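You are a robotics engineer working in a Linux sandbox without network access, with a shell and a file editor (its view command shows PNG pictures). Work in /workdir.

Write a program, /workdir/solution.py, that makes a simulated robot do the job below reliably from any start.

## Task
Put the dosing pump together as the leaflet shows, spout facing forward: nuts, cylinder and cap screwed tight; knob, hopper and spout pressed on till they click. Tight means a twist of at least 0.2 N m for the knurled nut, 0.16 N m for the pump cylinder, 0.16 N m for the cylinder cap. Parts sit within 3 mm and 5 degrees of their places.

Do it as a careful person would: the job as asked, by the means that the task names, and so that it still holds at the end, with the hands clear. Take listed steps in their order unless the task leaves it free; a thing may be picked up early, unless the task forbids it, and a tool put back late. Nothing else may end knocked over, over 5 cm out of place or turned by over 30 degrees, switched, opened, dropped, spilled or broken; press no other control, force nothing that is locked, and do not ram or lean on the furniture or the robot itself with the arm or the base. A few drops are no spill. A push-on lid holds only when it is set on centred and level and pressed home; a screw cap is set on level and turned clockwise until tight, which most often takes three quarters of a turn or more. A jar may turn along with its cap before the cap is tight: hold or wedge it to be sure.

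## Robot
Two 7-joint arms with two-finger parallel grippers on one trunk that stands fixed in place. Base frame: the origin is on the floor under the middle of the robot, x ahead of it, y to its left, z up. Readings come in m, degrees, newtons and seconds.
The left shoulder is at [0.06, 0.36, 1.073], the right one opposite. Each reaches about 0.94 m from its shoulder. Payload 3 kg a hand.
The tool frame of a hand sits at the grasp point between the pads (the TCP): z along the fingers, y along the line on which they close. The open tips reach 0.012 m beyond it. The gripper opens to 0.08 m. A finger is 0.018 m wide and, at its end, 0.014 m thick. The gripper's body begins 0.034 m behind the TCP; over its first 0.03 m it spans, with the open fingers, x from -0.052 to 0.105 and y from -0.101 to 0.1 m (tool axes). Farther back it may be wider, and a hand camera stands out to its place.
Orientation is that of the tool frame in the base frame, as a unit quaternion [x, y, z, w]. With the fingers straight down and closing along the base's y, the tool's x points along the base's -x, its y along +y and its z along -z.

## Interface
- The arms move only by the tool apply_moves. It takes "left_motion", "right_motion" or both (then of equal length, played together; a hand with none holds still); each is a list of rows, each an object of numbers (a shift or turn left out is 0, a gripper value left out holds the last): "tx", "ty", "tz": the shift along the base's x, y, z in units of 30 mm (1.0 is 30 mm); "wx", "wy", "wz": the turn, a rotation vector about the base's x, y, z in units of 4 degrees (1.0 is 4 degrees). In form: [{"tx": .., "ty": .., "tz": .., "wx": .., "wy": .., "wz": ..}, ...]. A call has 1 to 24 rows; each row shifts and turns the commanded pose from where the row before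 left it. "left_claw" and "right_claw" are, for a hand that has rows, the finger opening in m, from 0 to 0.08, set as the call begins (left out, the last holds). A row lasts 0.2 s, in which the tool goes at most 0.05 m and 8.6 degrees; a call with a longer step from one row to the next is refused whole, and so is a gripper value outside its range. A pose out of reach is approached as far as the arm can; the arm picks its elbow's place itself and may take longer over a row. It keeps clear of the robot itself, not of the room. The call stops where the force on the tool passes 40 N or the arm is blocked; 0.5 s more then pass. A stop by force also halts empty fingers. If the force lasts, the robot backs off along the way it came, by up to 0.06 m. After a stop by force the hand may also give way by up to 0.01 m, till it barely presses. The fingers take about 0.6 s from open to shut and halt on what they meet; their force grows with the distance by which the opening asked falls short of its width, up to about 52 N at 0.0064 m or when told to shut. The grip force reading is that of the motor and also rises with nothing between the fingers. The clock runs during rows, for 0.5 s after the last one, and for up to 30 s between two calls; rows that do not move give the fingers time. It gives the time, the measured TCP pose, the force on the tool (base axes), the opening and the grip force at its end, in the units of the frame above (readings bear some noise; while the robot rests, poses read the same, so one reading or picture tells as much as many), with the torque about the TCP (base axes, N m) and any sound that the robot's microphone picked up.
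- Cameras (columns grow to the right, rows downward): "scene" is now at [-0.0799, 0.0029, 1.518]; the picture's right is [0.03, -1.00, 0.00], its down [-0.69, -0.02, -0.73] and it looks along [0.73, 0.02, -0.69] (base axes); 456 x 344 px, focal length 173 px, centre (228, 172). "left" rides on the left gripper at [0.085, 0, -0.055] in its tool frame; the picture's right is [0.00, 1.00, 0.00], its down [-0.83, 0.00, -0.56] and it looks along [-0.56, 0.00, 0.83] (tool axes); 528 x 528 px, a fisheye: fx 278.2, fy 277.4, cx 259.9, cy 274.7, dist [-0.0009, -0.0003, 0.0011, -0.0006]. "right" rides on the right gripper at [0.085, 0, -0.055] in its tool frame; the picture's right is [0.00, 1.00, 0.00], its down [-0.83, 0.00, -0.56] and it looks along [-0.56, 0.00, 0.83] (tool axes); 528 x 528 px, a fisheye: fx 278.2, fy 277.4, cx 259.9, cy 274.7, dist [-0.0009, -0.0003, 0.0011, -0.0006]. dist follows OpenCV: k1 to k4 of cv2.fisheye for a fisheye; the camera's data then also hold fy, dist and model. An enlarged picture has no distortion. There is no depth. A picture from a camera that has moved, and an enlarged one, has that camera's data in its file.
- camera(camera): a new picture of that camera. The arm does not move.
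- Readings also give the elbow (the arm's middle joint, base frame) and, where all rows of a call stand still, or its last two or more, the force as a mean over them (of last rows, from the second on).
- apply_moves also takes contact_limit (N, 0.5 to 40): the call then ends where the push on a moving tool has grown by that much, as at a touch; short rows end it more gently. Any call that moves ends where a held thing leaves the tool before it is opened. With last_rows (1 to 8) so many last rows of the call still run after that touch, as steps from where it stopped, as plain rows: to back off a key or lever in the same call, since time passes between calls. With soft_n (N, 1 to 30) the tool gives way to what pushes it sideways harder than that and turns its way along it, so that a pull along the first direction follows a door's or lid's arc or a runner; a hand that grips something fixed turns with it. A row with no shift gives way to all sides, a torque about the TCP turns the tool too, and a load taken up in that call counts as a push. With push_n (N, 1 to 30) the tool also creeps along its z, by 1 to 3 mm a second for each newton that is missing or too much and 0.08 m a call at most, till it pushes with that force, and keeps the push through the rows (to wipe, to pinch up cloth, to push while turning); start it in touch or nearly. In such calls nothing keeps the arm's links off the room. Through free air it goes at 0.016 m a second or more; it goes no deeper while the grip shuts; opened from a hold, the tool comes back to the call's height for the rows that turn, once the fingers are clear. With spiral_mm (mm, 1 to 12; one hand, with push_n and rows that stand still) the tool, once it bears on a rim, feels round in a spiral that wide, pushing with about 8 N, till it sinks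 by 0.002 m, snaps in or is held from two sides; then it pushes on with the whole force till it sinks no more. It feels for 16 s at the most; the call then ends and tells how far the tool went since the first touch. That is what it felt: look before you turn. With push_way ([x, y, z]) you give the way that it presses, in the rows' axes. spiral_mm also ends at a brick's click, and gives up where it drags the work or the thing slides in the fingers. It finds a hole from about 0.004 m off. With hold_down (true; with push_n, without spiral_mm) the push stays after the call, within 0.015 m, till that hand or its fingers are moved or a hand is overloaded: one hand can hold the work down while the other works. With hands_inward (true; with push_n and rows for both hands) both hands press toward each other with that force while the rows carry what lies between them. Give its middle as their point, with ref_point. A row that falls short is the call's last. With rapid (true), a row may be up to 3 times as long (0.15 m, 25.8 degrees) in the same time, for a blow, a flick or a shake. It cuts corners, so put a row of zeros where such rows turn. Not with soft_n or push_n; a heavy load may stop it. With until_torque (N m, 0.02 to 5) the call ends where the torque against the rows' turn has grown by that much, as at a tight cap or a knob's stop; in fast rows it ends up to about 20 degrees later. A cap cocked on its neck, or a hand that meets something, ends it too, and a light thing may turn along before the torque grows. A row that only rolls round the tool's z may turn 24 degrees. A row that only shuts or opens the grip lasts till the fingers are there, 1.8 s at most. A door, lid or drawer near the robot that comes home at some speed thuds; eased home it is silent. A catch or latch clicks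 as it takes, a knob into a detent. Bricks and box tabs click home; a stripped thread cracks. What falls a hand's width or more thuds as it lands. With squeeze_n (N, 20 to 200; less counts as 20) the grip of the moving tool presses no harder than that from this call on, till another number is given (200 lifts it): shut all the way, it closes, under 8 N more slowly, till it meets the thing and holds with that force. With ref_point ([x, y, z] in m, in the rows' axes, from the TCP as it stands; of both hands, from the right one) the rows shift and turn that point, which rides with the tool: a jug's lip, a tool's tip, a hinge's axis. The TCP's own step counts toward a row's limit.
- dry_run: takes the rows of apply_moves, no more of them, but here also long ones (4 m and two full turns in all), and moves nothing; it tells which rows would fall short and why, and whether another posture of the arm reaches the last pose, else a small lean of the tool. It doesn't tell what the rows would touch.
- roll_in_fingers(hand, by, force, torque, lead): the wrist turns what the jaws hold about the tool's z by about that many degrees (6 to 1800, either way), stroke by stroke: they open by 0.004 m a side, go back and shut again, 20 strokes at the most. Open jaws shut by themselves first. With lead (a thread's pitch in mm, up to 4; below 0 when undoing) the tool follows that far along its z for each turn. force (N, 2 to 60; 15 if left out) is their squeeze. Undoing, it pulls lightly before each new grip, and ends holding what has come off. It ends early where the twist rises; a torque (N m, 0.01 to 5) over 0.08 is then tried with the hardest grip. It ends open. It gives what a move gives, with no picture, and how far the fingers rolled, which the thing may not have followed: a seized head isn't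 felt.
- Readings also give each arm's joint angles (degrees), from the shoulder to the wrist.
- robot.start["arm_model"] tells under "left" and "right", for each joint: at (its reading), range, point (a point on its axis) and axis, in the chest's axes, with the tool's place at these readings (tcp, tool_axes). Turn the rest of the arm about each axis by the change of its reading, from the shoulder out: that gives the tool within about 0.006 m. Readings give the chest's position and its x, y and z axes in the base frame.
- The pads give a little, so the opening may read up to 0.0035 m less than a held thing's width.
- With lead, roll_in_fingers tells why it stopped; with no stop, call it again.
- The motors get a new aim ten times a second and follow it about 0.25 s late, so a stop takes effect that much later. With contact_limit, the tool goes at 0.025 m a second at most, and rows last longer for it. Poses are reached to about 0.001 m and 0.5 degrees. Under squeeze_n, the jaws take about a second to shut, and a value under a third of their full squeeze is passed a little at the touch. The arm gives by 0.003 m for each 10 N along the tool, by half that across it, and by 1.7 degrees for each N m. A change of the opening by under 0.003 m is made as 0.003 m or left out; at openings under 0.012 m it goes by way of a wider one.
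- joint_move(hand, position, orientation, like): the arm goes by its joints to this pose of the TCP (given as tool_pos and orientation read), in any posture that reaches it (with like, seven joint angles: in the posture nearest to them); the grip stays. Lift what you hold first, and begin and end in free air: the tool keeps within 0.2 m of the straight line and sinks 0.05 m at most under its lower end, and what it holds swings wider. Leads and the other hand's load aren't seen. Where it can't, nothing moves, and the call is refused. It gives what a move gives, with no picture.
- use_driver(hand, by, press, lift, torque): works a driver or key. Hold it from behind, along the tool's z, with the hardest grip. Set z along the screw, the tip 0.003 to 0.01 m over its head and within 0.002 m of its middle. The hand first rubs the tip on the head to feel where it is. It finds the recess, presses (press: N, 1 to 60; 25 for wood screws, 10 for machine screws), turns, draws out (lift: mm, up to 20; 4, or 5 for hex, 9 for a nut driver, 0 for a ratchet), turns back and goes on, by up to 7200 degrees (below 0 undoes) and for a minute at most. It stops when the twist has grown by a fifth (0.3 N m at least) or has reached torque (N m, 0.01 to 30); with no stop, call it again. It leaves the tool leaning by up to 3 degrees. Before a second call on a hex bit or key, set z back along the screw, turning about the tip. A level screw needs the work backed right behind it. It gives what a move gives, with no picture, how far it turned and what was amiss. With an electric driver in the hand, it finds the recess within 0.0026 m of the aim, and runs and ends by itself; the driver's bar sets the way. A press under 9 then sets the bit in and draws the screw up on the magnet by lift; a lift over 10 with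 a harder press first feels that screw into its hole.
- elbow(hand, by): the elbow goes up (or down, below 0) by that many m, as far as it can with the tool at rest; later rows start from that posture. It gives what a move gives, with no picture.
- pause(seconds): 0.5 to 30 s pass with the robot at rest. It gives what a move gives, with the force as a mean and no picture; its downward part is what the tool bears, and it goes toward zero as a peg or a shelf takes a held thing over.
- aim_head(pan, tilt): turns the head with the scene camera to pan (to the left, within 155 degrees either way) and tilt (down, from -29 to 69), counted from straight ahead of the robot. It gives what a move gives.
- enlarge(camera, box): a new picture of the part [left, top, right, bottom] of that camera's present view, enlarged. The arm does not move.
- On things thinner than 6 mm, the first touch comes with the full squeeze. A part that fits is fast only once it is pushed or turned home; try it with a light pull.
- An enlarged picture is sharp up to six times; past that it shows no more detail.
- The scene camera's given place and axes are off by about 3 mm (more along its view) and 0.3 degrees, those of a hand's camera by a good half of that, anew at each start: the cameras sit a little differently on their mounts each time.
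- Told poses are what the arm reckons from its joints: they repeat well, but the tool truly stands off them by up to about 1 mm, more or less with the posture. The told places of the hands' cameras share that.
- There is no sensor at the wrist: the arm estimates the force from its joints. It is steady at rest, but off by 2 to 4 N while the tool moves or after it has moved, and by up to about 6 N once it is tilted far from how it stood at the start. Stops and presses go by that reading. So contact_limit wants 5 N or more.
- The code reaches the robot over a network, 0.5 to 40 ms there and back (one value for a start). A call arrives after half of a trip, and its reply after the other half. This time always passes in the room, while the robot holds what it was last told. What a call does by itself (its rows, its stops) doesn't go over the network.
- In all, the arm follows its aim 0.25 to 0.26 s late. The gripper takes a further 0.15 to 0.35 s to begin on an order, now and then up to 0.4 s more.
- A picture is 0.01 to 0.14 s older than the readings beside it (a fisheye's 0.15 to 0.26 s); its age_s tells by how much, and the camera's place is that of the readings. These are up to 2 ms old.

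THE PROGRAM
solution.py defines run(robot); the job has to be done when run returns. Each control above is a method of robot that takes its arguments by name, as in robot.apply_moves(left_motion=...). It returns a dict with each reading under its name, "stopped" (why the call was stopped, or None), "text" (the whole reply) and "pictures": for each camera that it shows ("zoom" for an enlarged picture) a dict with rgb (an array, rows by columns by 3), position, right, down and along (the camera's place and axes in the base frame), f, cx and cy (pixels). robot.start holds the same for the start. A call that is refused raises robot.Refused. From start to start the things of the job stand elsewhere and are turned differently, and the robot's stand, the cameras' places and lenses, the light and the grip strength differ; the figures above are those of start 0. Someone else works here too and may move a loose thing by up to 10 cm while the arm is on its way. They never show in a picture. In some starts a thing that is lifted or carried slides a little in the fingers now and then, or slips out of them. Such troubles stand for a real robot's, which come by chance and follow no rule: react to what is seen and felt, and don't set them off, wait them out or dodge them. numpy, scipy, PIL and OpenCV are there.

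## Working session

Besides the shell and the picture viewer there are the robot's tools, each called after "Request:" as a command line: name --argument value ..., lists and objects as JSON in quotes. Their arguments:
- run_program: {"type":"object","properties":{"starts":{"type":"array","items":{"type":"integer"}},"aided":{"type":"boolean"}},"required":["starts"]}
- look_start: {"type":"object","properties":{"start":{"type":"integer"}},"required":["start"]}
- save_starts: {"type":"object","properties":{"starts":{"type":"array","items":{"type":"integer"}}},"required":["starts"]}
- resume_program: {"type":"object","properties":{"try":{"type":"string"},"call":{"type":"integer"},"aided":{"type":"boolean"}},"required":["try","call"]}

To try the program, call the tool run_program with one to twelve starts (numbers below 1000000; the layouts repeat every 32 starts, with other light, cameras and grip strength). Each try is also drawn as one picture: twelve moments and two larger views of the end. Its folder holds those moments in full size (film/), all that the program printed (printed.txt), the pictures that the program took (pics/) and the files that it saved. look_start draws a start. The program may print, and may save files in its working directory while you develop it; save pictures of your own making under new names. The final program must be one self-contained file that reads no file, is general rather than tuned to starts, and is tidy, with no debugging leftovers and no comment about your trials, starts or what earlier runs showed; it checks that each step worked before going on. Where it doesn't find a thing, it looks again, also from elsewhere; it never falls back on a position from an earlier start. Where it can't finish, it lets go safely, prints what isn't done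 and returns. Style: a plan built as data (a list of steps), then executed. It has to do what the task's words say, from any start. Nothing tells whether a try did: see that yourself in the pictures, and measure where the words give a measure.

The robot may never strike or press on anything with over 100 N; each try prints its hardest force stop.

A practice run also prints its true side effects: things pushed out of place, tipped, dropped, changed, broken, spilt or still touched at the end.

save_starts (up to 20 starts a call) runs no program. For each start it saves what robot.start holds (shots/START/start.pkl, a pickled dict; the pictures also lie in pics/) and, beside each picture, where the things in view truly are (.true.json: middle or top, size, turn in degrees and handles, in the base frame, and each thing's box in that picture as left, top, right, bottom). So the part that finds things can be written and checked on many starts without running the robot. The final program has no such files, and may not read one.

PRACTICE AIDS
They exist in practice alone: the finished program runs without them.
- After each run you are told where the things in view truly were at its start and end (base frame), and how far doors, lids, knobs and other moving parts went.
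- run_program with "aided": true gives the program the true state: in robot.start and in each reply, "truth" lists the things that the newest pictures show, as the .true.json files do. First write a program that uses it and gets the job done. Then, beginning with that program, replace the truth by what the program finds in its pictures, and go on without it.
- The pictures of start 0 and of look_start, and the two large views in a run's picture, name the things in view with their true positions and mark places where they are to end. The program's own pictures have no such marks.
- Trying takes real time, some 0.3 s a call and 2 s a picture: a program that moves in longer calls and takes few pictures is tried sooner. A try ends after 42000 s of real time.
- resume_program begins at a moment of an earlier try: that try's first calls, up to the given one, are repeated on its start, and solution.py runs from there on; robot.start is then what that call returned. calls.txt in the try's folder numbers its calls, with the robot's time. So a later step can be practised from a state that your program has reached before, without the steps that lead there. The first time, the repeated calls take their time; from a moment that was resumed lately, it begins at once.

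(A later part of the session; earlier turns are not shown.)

```bash
cd /workdir && cat dev/p1_vision.py
```

```text
"""Assembles the dosing pump: the plan is the list PLAN at the end, run() works through it."""
from copy import copy
from dataclasses import dataclass, replace
from functools import cache, partial
from operator import attrgetter

import cv2
import numpy as np
from scipy.spatial.transform import Rotation

MM = 1e-3
TABLE = 0.740
TRAY = TABLE + 5 * MM
UP = np.array([0.0, 0.0, 1.0])


# ---------------------------------------------------------------- frames

def frame(position=(0, 0, 0), rotation=None):
    pose = np.eye(4)
    pose[:3, 3] = position
    if rotation is not None:
        pose[:3, :3] = rotation
    return pose


def turn(axis, degrees):
    return Rotation.from_euler(axis, degrees, degrees=True).as_matrix()


def upright(position, yaw=0.0):
    return frame(position, turn("z", yaw))


def twist(step):
    """The pose made by a shift (m) and a rotation vector (degrees)."""
    return frame(step[:3], cv2.Rodrigues(np.radians(np.asarray(step[3:], float)))[0])


def moved(pose, points):
    return np.asarray(points, float) @ pose[:3, :3].T + pose[:3, 3]


def inverse(pose):
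    return frame(-pose[:3, :3].T @ pose[:3, 3], pose[:3, :3].T)


def place_of(pose):
    return pose[:3, 3].copy()


def yaw_of(pose):
    return float(np.degrees(np.arctan2(pose[1, 0], pose[0, 0])))


def levelled(pose):
    return upright(pose[:3, 3], yaw_of(pose))


def tilt_of(pose):
    return float(np.degrees(np.arccos(np.clip(pose[2, 2], -1, 1))))


def wrapped(degrees, period=360.0):
    return (degrees + period / 2) % period - period / 2


def apart(a, b):
    """The level distance of two points."""
    return float(np.hypot(a[0] - b[0], a[1] - b[1]))


def alike(pose, other, distance, degrees):
    """Whether two poses have about the same place and axis."""
    return apart(place_of(pose), place_of(other)) < distance and tilt_of(inverse(pose) @ other) < degrees


def circle(count):
    angles = (np.arange(count) + 0.5) * 2 * np.pi / count
    return np.stack([np.cos(angles), np.sin(angles), 0 * angles], 1)


# ---------------------------------------------------------------- pictures

class Picture:
    """A camera picture, scaled so that the table top is white, and where it was taken from."""

    def __init__(self, data, pose=None, white=(185.0, 175.0, 165.0)):
        u, _, vt = np.linalg.svd(np.array([data["right"], data["down"], data["along"]]).T)
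        self.pose = frame(data["position"], u @ vt) if pose is None else pose
        self.focal = np.array([data["f"], data.get("fy", data["f"])])
        self.centre = np.array([data["cx"], data["cy"]]) - 0.5
        self.dist = data.get("dist") if data.get("model") == "fisheye" else None
        rgb = np.asarray(data["rgb"], np.float32) / np.float32(white)
        self.rgb = cv2.GaussianBlur(rgb, (0, 0), 0.7)
        self.screens = []

    def behind(self, screens):
        """The same picture, with these shapes known to stand in the view."""
        picture = copy(self)
        picture.screens = screens
        return picture

    @property
    def eye(self):
        return self.pose[:3, 3]

    def project(self, points, pose=None):
        pose = self.pose if pose is None else pose
        local = (points - pose[:3, 3]) @ pose[:3, :3]
        if self.dist is None:
            scale = 1 / np.maximum(local[..., 2], 1e-4)
        else:
            radius = np.hypot(local[..., 0], local[..., 1]) + 1e-12
            angle = np.arctan2(radius, local[..., 2])
            scale = angle * np.polyval([*self.dist[::-1], 1], angle ** 2) / radius
        return self.centre + self.focal * local[..., :2] * scale[..., None]

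    def shows(self, pixels, border=3):
        size = np.array(self.rgb.shape[1::-1])
        inside = ((pixels > border) & (pixels < size - 1 - border)).all(-1)
        if self.dist is not None:
            inside &= np.linalg.norm((pixels - self.centre) / self.focal, axis=-1) < 1.0
        return inside

    def sample(self, pixels):
        pixels = np.clip(pixels, -10, 2000).astype(np.float32)
        return cv2.remap(self.rgb, pixels[..., 0], pixels[..., 1], cv2.INTER_LINEAR,
                         borderMode=cv2.BORDER_REPLICATE)

    def plan(self, xs, ys, height):
        """The level plane at this height seen from above (rows along x), and where it shows."""
        grid = np.stack(np.broadcast_arrays(xs[:, None], ys[None, :], height), -1)
        pixels = self.project(grid)
        return self.sample(pixels), self.shows(pixels)


# Hue and its tolerance (degrees), then the ranges of saturation and of value.
COLOURS = {
    "teal": (192, 16, (0.09, 0.7), (0.25, 0.95)),
    "navy": (229, 18, (0.14, 0.4), (0.2, 0.85)),
    "white": (0, 999, (0.0, 0.1), (0.95, 2.0)),
    "grey": (0, 999, (0.0, 0.12), (0.6, 2.0)),
    "table": (0, 999, (0.0, 0.07), (0.75, 1.3)),
    "slate": (0, 999, (0.0, 0.1), (0.0, 0.85)),
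    "black": (0, 999, (0.0, 1.0), (0.0, 0.36)),
    "red": (-3, 11, (0.28, 1.0), (0.3, 2.0)),
    "scarlet": (8, 9, (0.45, 1.0), (0.5, 2.0)),
    "orange": (24, 9, (0.22, 1.0), (0.4, 2.0)),
    "brass": (40, 9, (0.15, 1.0), (0.5, 2.0)),
    "green": (137, 18, (0.25, 1.0), (0.08, 1.3)),
    "blue": (218, 12, (0.42, 1.0), (0.3, 2.0)),
}


def likeness(rgb, colours):
    """How well pixels agree with a named colour, or with one of several ("brass or white"), from 0 to 1."""
    hsv = cv2.cvtColor(np.ascontiguousarray(rgb, np.float32), cv2.COLOR_RGB2HSV)
    misfits = []
    for colour in colours.split(" or "):
        hue, tolerance, saturations, values = COLOURS[colour]
        misfits.append((wrapped(hsv[..., 0] - hue) / tolerance) ** 4
                       + ((hsv[..., 1] - np.clip(hsv[..., 1], *saturations)) / 0.04) ** 2
                       + ((hsv[..., 2] - np.clip(hsv[..., 2], *values)) / 0.1) ** 2)
    return np.exp(-0.5 * np.min(misfits, 0)).astype(np.float32)


# ---------------------------------------------------------------- shapes (sizes in mm)
# edges(eye) gives points on the edges that face the eye and the way each edge runs there;
# contains(points) tells which points lie inside, so that one shape can hide another.

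class Lathe:
    """A turned solid; its profile of (radius, height) runs from below round the outside."""

    def __init__(self, profile, at=(0, 0, 0), rotation=None):
        self.profile = np.array(profile, float) * MM
        self.pose = frame(np.array(at) * MM, rotation)
        self.back = inverse(self.pose)
        run = np.diff(self.profile, axis=0)
        self.lengths = np.linalg.norm(run, axis=1)
        self.normals = run[:, ::-1] * [1, -1] / self.lengths[:, None]
        self.cell = 0.2 * MM
        corners = np.round(self.profile / self.cell).astype(np.int32)
        mask = np.zeros(corners.max(0)[::-1] + 4, np.uint8)
        cv2.fillPoly(mask, [corners], 1)
        self.mask = cv2.erode(mask, np.ones((3, 3), np.uint8)) > 0

    def contains(self, points):
        local = moved(self.back, points)
        row = np.round(local[..., 2] / self.cell).astype(int)
        column = np.round(np.hypot(local[..., 0], local[..., 1]) / self.cell).astype(int)
        rows, columns = self.mask.shape
        return (row > 0) & self.mask[np.clip(row, 0, rows - 1), np.minimum(column, columns - 1)]

    def radius_near(self, height, reach):
        """Its greatest radius within reach of a height."""
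        rows = self.mask[max(0, int((height - reach) / self.cell)):int((height + reach) / self.cell)]
        return (np.flatnonzero(rows.any(0)).max(initial=0) + 1) * self.cell

    def skin(self):
        """Points just under its outer side and its ends; at a grazing angle they are hidden."""
        rings = [circle(16) * r + UP * z for n, start, end, length
                 in zip(self.normals, self.profile, self.profile[1:], self.lengths) if n[0] > -0.3
                 for r, z in np.linspace(start, end, 2 + int(length / (7 * MM) + 0.7))[1:-1] - 0.6 * MM * n]
        return moved(self.pose, np.vstack(rings))

    def edges(self, eye):
        eye = moved(self.back, eye)
        ring = circle(48)
        points, ways = [np.zeros((0, 3))], [np.zeros((0, 3))]
        facing = [n[0] * (ring @ eye - r) + n[1] * (eye[2] - z) > 0
                  for n, (r, z) in zip(self.normals, self.profile)]
        for i in range(1, len(self.profile) - 1):
            before, after = self.normals[i - 1], self.normals[i]
            if before[0] * after[1] - before[1] * after[0] < 0:
                continue
            seen = facing[i - 1] | facing[i]
            points.append(ring[seen] * self.profile[i, 0] + UP * self.profile[i, 1])
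            ways.append(np.cross(UP, ring[seen]))
        for n, start, end, length in zip(self.normals, self.profile, self.profile[1:], self.lengths):
            if n[0] < 0.05:
                continue
            cosine = (start[0] - n[1] * (eye[2] - start[1]) / n[0]) / (np.hypot(*eye[:2]) + 1e-9)
            if abs(cosine) >= 1:
                continue
            count = int(np.ceil(length / (2.5 * MM)))
            along = start + (end - start) * ((np.arange(count) + 0.5) / count)[:, None]
            for side in (-1, 1):
                angle = np.arctan2(eye[1], eye[0]) + side * np.arccos(cosine)
                axes = np.array([[np.cos(angle), np.sin(angle), 0], UP])
                points.append(along @ axes)
                ways.append(np.tile((end - start) @ axes / length, (count, 1)))
        return moved(self.pose, np.vstack(points)), np.vstack(ways) @ self.pose[:3, :3].T


class Ball:
    """A polished ball: its edges are its outline and the line along which it mirrors the horizon."""

    def __init__(self, radius):
        self.radius = radius * MM

    def contains(self, points):
        return np.linalg.norm(points - UP * self.radius, axis=-1) < 0.95 * self.radius

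    def edges(self, eye):
        sight = eye - UP * self.radius
        share, sight = self.radius / np.linalg.norm(sight), sight / np.linalg.norm(sight)
        rim = share * sight + circle(32)[:, :2] @ np.linalg.svd(sight[None])[2][1:] * np.sqrt(1 - share ** 2)
        horizon = sight + circle(32) - 0.1 * UP
        loops = [rim, horizon / np.linalg.norm(horizon, axis=1, keepdims=True)]
        ways = np.vstack([np.roll(loop, 1, 0) - np.roll(loop, -1, 0) for loop in loops])
        return (UP + np.vstack(loops)) * self.radius, ways / np.linalg.norm(ways, axis=1, keepdims=True)


class Slab:
    """A box, or with no height a painted patch; of a box only the outline counts as edges."""

    def __init__(self, size, at=(0, 0, 0)):
        self.size, self.at = np.array(size) * MM, np.array(at) * MM

    def contains(self, points):
        return (np.abs(points - self.at - UP * self.size[2] / 2) < self.size / 2 - 0.3 * MM).all(-1)

    def edges(self, eye):
        points, ways = [], []
        for out, way in ((0, 1), (1, 0)):
            count = int(self.size[way] / (4 * MM))
            for side in (-1, 1):
                line = np.zeros((count, 3))
                line[:, way] = ((np.arange(count) + 0.5) / count - 0.5) * (self.size[way] - 2 * MM)
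                line[:, out] = side * self.size[out] / 2
                if side * (eye - self.at)[out] < self.size[out] / 2 + 2 * MM:
                    line[:, 2] = self.size[2]
                points.append(line + self.at)
                ways.append(np.tile(np.eye(3)[way], (count, 1)))
        return np.vstack(points), np.vstack(ways)


class Rim:
    """The mouth of a hole, or a painted circle, in a level face."""

    def __init__(self, diameter, at):
        self.radius, self.at = diameter * MM / 2, np.array(at) * MM

    def contains(self, points):
        return np.zeros(points.shape[:-1], bool)

    def edges(self, eye):
        ring = circle(int(np.clip(self.radius * 2 * np.pi / (2 * MM), 20, 40)))
        return self.at + ring * self.radius, np.cross(UP, ring)


class Lines:
    """Straight marks, each given by its two ends."""

    def __init__(self, ends):
        self.ends = np.array(ends, float) * MM

    def contains(self, points):
        return np.zeros(points.shape[:-1], bool)

    def edges(self, eye):
        start, run = self.ends[:, None, 0], self.ends[:, None, 1] - self.ends[:, None, 0]
        points = start + run * np.linspace(0.1, 0.9, 8)[None, :, None]
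        ways = np.broadcast_to(run / np.linalg.norm(run, axis=-1, keepdims=True), points.shape)
        return points.reshape(-1, 3), ways.reshape(-1, 3)


class Placed:
    """A shape, or a whole model, at a pose."""

    def __init__(self, shape, pose):
        self.shape, self.pose, self.back = shape, pose, inverse(pose)

    def contains(self, points):
        return self.shape.contains(moved(self.back, points))

    def edges(self, eye):
        points, ways = self.shape.edges(moved(self.back, eye))
        return moved(self.pose, points), ways @ self.pose[:3, :3].T


def dots(colour, radius, at):
    return colour, (circle(12) * radius + at) * MM


def stripes(colour, length, offsets, height):
    xs = np.linspace(-length / 2, length / 2, 15)
    return colour, np.array([(x, y, height) for x in xs for y in offsets]) * MM


def border(colour, x, y, height):
    shares = np.linspace(-1, 1, 12)
    return colour, np.array([point for a in shares for b in (-1, 1)
                             for point in ((a * x, b * y, height), (b * x, a * y, height))]) * MM


@dataclass(eq=False)
class Model:
    """How a kind of part looks. Its origin is the middle of its foot; sizes are in m."""
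    shapes: list
    paint: list          # colours and points that bear them
    face: float          # height of the level face by which it is first found
    height: float
    breadth: float       # how far it reaches from its x axis
    length: float = 0.0  # of a flat part, along its x
    period: float = 0.0  # the turn after which it looks the same; 0 if it is round
    coat: str = ""       # the colour of its side, if it can fall over
    nozzle: float = 0.0  # how far that stands out along its -y

    @property
    def squat(self):
        return not self.length and self.height < 2.5 * self.breadth

    @cache
    def all_over(self):
        """The same with the colour that it shows in any posture."""
        return replace(self, paint=[(self.coat, self.shapes[0].skin())]) if self.coat else self

    def box(self, pose, margin):
        """The corners of a box round it."""
        x, y = max(self.length / 2, self.breadth) + margin, self.breadth + margin
        return moved(pose, [(a, b, c) for a in (-x, x) for b in (-max(y, self.nozzle + margin / 2), y) for c in (0, self.height)])

    def edges(self, eye):
        found = [shape.edges(eye) for shape in self.shapes]
        return np.vstack([f[0] for f in found]), np.vstack([f[1] for f in found])

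    def contains(self, points):
        inside = np.zeros(points.shape[:-1], bool)
        near = (points[..., 2] > 0) & (points[..., 2] < self.height) & (np.abs(points[..., 1]) < self.breadth)
        near &= np.abs(points[..., 0]) < max(self.length / 2, self.breadth)
< truncated lines 374-498 >
... - picture.eye, axis=1)


def contrast_across(picture, pixels, normals, offsets):
    """How fast the colour changes across each edge point, at each offset (pixels) from it."""
    line = pixels[:, None] + normals[:, None] * offsets[None, :, None]
    aside = (normals[:, ::-1] * [1, -1])[:, None]
    colours = sum(picture.sample(line + step * aside) for step in (-1.2, 0, 1.2)) / 3
    return np.linalg.norm(np.gradient(colours, offsets, axis=1), axis=-1)


def best_shift(picture, pixels, normals, reach):
    """The shift of the whole outline (pixels) that lays it on the most contrast."""
    step, thinning = max(1.0, reach / 14), 1 + len(pixels) // 150
    pixels, normals = pixels[::thinning], normals[::thinning]
    steps = np.arange(-np.ceil(reach / step), np.ceil(reach / step) + 1) * step
    shifts = np.stack(np.meshgrid(steps, steps), -1).reshape(-1, 2)
    lines = pixels[None] + shifts[:, None]
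    gap = normals * max(1.0, 0.7 * step)
    contrast = np.linalg.norm(picture.sample(lines + gap) - picture.sample(lines - gap), axis=-1)
    return shifts[np.argmax((contrast / (contrast + 0.15)).mean(1))]


def match_edges(picture, pose, points, ways, reach, slide):
    """For each edge point of a model, the nearest clear edge in the picture."""
    pixels, normals, scale = edges_in(picture, pose, points, ways)
    if slide:
        pixels = pixels + best_shift(picture, pixels, normals, slide * np.median(scale))
    window = max(2.0, reach * np.median(scale))
    offsets = np.arange(-np.ceil(window) - 1, np.ceil(window) + 1.1, 0.5)
    contrast = contrast_across(picture, pixels, normals, offsets)
    left, middle, right = contrast[:, :-2], contrast[:, 1:-1], contrast[:, 2:]
    peaks = np.where((middle >= left) & (middle > right), middle, 0)
    best = np.argmax(peaks * np.exp(-(offsets[1:-1] / window) ** 2), 1)
    left, middle, right, peak = (a[np.arange(len(best)), best] for a in (left, middle, right, peaks))
    found = offsets[best + 1] + 0.25 * (right - left) / np.maximum(2 * middle - left - right, 1e-6) * (peak > 0)
    return pixels + normals * found[:, None], normals, scale, peak


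def edge_evidence(picture, pixels, normals, scale, contrast):
    """The length (mm) of picture that each matched point stands for, and how clearly an edge runs its way there."""
    distances = np.linalg.norm(pixels[:, None] - pixels[None], axis=-1) / np.median(scale)
    lengths = 2.5 / np.exp(-0.5 * (distances / MM) ** 2).sum(1)
    along = normals[None, :, ::-1] * [1, -1]
    clarity = np.maximum(contrast - np.linalg.norm(picture.sample(pixels + along) - picture.sample(pixels - along), axis=-1)[0] / 2, 0)
    return lengths, clarity ** 2 / (clarity ** 2 + 0.02 ** 2)


def colour_agreement(picture, model, pose):
    marks = []
    for colour, points in model.paint:
        points = points[in_sight(picture, model, pose, points)]
        if len(points) >= 3:
            marks.append(likeness(picture.sample(picture.project(moved(pose, points))[None]), colour).mean())
    return float(np.mean(marks) + np.min(marks)) / 2 if marks else 0.0


def standing(model):
    """How far a part that stands level may be from its guess: shifts (m) and turns (degrees)."""
    return np.array([10 * MM, 10 * MM, (0.3 if model.length else 0.03) * MM, 0.02, 0.02, 5 if model.period else 1e-3])


def fit(pictures, model, guess, spread=None, slide=3 * MM, axes=None):
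    """Moves the guess till the model's edges lie on those in the pictures.

    spread tells how far it may be off, along and about its own axes or those given."""
    spread = standing(model) if spread is None else np.asarray(spread, float)
    axes = guess if axes is None else axes
    values, offset = np.zeros(4 + 2 * len(pictures)), inverse(axes) @ guess

    def posed(trial):
        return axes @ twist(trial[:6] * spread) @ offset

    def seen_in(trial):
        """The pose in each picture: the cameras' places are a little off, so these may differ."""
        drifts = np.r_[0, 0, trial[6:]].reshape(-1, 2) * 0.5 * MM
        return [frame(picture.pose[:3, :2] @ drift) @ posed(trial) for picture, drift in zip(pictures, drifts)]

    def misses(trial):
        spots = [picture.project(moved(pose, points)) for picture, pose, (points, _) in zip(pictures, seen_in(trial), outlines)]
        return ((np.vstack(spots) - pixels) * normals).sum(1) / scale

    for index, reach in enumerate(np.array([1.5, 1.5, 1.0, 0.6, 0.4]) * MM):
        if index < 2:
            outlines = [outline(picture, model, posed(values)) for picture in pictures]
            if min(len(points) for points, _ in outlines) < 12:
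                return Sighting(guess)
        matches = [match_edges(picture, pose, *edges, reach, slide if index == 0 else 0)
                   for picture, pose, edges in zip(pictures, seen_in(values), outlines)]
        pixels, normals, scale, contrast = map(np.concatenate, zip(*matches))
        grain, miss = np.maximum(0.3 * MM, 0.6 / scale), misses(values)
        trust = weight = np.clip((contrast - 0.015) / 0.05, 0, 1)
        slopes = np.stack([misses(values + step) - miss for step in 1e-3 * np.eye(len(values))], 1) / 1e-3
        for _ in range(4):
            weighted = slopes.T * trust / grain ** 2
            values = values - np.linalg.solve(weighted @ slopes + np.eye(len(values)), weighted @ miss + values)
            miss = misses(values)
            trust = weight / (1 + (miss / np.maximum(0.4 * reach, 0.6 * grain)) ** 2) ** 2
    hits = np.exp(-0.5 * (miss / grain) ** 2)
    lengths, clarity = np.hstack([edge_evidence(picture, *match) for picture, match in zip(pictures, matches)])
    colour = np.mean([colour_agreement(picture, model, pose) for picture, pose in zip(pictures, seen_in(values))])
    return Sighting(posed(values), (weight * hits).mean(), colour, lengths @ (clarity * hits - 0.25) / len(pictures))


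def face_stencil(model, pose):
    """The edges of an upright model's face (points and ways) and its painted points, as a plan view shows them."""
    points, ways = model.edges(UP * 10)
    level = (np.abs(points[:, 2] - model.face) < 3.5 * MM) & (np.abs(ways[:, 2]) < 0.1)
    return moved(pose, points[level]), ways[level] @ pose[:3, :3].T, [moved(pose, marks) for _, marks in model.paint]


def cast_stencil(picture, height, model, pose):
    """The same for a model in any pose: what the camera sees of it, cast on the plan at this height."""
    def cast(points):
        rays = moved(pose, points) - picture.eye
        return picture.eye + rays * (height - picture.eye[2]) / rays[:, 2:]

    picture = picture.behind([])
    points, ways = outline(picture, model, pose)
    marks = [cast(marks[in_sight(picture, model, pose, marks)]) for _, marks in model.paint]
    return cast(points), cast(points + 0.1 * MM * ways) - cast(points), marks


def guesses(picture, model, area, height, poses, stencil, count, blur=0.0):
    """The likeliest places within area (x and y ranges) for poses at its middle, by their stencils in a plan view."""
    cell = 2.5 * MM if model.length else 1.0 * MM
    middle, stencils = np.mean(area, 1), [stencil(model, pose) for pose in poses]
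    half = int(max(np.abs(np.vstack([spots, *marks])[:, :2] - middle).max(initial=0) for spots, _, marks in stencils) / cell) + 4
    xs, ys = (np.arange(low - half * cell, high + (half + 1) * cell, cell) for low, high in area)
    plan, shown = picture.plan(xs, ys, height)
    plan = cv2.GaussianBlur(plan, (0, 0), 0.7)
    gx, gy = np.gradient(plan, axis=(0, 1))
    xx, yy, xy = (gx * gx).sum(-1), (gy * gy).sum(-1), (gx * gy).sum(-1)
    fields = [(xx - yy) / (xx + yy + 0.003), 2 * xy / (xx + yy + 0.003)]
    fields += [likeness(plan, colour) for colour, _ in model.paint]
    fields = [cv2.GaussianBlur(np.float32(f * shown), (0, 0), blur / cell + 0.01) for f in fields]

    def matched(values, spots, weights):
        kernel = np.zeros((2 * half + 1, 2 * half + 1), np.float32)
        np.add.at(kernel, tuple((np.round((spots[:, :2] - middle) / cell).astype(int) + half).T), weights / max(len(spots), 1))
        return cv2.filter2D(values, -1, kernel)[half:-half, half:-half]

    scores = []
    for spots, ways, marks in stencils:
        double = 2 * np.arctan2(ways[:, 1], ways[:, 0]) + np.pi
        edges = matched(fields[0], spots, np.cos(double)) + matched(fields[1], spots, np.sin(double))
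        colours = [matched(field, points, 1.0) for field, points in zip(fields[2:], marks)]
        scores.append(np.maximum(edges, 0) * (0.05 + np.mean(colours, 0) + np.min(colours, 0)) / 2)
    merit, which = np.max(scores, 0), np.argmax(scores, 0)
    found = []
    for _ in range(count):
        i, j = np.unravel_index(np.argmax(merit), merit.shape)
        if merit[i, j] < 0.03:
            break
        found.append(frame((xs[i + half] - middle[0], ys[j + half] - middle[1], 0)) @ poses[which[i, j]])
        cv2.circle(merit, (int(j), int(i)), int(min(model.breadth, 25 * MM) / cell), 0, -1)
    return found


def upright_guesses(picture, model, area, foot, yaws, count):
    poses = [upright((*np.mean(area, 1), foot), yaw) for yaw in yaws]
    return guesses(picture, model, area, foot + model.face, poses, face_stencil, count)


def aim_nozzle(picture, model, seen, within=180):
    """The sighting, turned about its axis by so many degrees at most till its nozzle lies on the most contrast."""
    def merit(pose):
        points, ways = outline(picture, model, pose)
        nozzle = points[:, 1] < -model.breadth - 2 * MM
        if not nozzle.any():
            return 0.0
        pixels, normals, scale = edges_in(picture, pose, points[nozzle], ways[nozzle])
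        contrast = contrast_across(picture, pixels, normals, np.arange(-1.0, 1.1) * max(1.5, 0.4 * MM * scale.mean())).max(1)
        return (contrast / (contrast + 0.02) - 0.4).sum()

    if not model.nozzle or seen.support < 0.15:
        return seen
    pose = max((seen.pose @ upright((0, 0, 0), yaw) for yaw in np.arange(-within, within, 1.5 + within / 120)), key=merit)
    return fit([picture], model, pose, (MM, MM, 0.03 * MM, 0.02, 0.02, 1), 0)


def detect(picture, model, area, floor, yaws=None, count=3):
    """The sightings of a model that stands upright within area, on the height floor(place)."""
    if yaws is None or not model.length:
        yaws = np.arange(0, model.period if model.length else 1, 4.0)
    found = []
    for guess in upright_guesses(picture, model, area, floor(np.mean(area, 1)), yaws, count):
        guess[2, 3] = floor(place_of(guess))
        found.append(aim_nozzle(picture, model, fit([picture], model, guess)))
    return found


def middle_of(model, pose):
    return moved(pose, UP * model.height / 2)


def lowest(model, pose):
    """The height of the model's lowest point."""
    if model.length:
        return model.box(pose, 0)[:, 2].min()
    if not model.coat:
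        return pose[2, 3]
    radii, heights = model.shapes[0].profile.T
    return pose[2, 3] + (heights * pose[2, 2] - radii * np.hypot(*pose[2, :2])).min()


def resting(model, place, rotation):
    """The pose in which the model, so turned, rests on a floor with its middle over this place."""
    pose = frame(rotation=rotation)
    return frame(place - np.r_[middle_of(model, pose)[:2], lowest(model, pose)], rotation)


def stray_guesses(picture, model, area, floor):
    """The likeliest poses within area of a model that may stand, lean, lie or be upside down."""
    place = np.r_[np.mean(area, 1), floor(np.mean(area, 1))]
    poses = [seen.pose for seen in detect(picture, model, area, floor)]
    if model.length:
        poses += upright_guesses(picture, model, area, place[2] + 20 * MM, np.arange(0, model.period, 4), 2)
    for tilt in () if not model.coat else (45, 90, 135, 180) if model.squat else (65, 90):
        yaws = np.arange(0, 360, 360 if tilt == 180 else 20 if model.squat else 7.5)
        postures = [resting(model, place, turn("ZYZ", (yaw, tilt, roll))) for yaw in yaws for roll in ((9, 171) if model.nozzle else (0,))]
        height = middle_of(model, postures[0])[2]
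        for pose in guesses(picture, model.all_over(), area, height, postures, partial(cast_stencil, picture, height), 2, model.height / 80):
            middle = middle_of(model, pose)
            poses.append(along_sight(picture, pose, middle, floor(middle) - place[2]))
    return poses


def along_sight(picture, pose, point, rise):
    """The pose, risen by so much while this point of it stays where the picture shows it."""
    sight = picture.eye - point
    return frame(rise * sight / sight[2]) @ pose


def look_alikes(pictures, model, pose):
    """Poses for which this one is easily taken: nearer or farther, shifted, tipped or end for end."""
    middle, step = frame(UP * model.height / 2), min(25, 0.9 / max(model.length, model.height))
    changes = [(0, 0, 0, 0, 0, 0)]
    for side in (-1, 1):
        if model.length:
            changes += [(0, 0, 0, 16 * side, 0, 0), (0, 0, 0, 0, step * side, 0), (0, 0, 0, 0, 0, step * side)]
        if model.coat:
            changes += [(0, 0, 0, step * side, 0, 0), (0, 0, 0, 0, step * side, 0), (0, 0, 8 * MM * side, 0, 0, 0)]
        if model.nozzle:
            changes += [(0, 0, 0, 0, 0, 20 * side), (0, 0, 0, 0, 0, 165 * side)]
    if model.coat:
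        changes.append((0, 0, 0, 0, 180, 0))
    return ([pose @ middle @ twist(change) @ inverse(middle) for change in changes]
            + [along_sight(picture, pose, middle_of(model, pose), rise * MM) for picture in pictures for rise in (-10, 10)])


def fit_freely(pictures, model, pose):
    """Fits a model in any posture."""
    tilt = 6 if model.coat or model.length else 1e-3
    return fit(pictures, model.all_over(), pose, [4 * MM] * 3 + [tilt] * 3, 4 * MM, frame(middle_of(model, pose)))


def detect_stray(pictures, model, area, floor, is_new, count):
    """The best few sightings within area of a model that may rest in any posture, if is_new(pose)."""
    def fits(poses):
        return [seen for seen in (fit_freely(pictures, model, pose) for pose in poses) if is_new(seen.pose)]

    found, rough = [], fits(pose for picture in pictures for pose in stray_guesses(picture, model, area, floor))
    while rough and len(found) < count:
        seen = best(rough, "merit")
        rough = [other for other in rough if not alike(other.pose, seen.pose, 6 * MM, 20)]
        for _ in range(5):
            better = best(fits(look_alikes(pictures, model, seen.pose)), "merit")
            if better.merit < max(seen.merit + 1, 0):
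                break
            seen = better
        found.append(seen)
    return found


def turned_like(model, pose, other):
    """Of the turns about its axis in which the model looks as in this pose, the nearest to another pose."""
    change = inverse(pose) @ other
    angle = np.degrees(np.arctan2(change[1, 0] - change[0, 1], change[0, 0] + change[1, 1]))
    return pose @ upright((0, 0, 0), model.period * round(angle / model.period) if model.period else angle)
```

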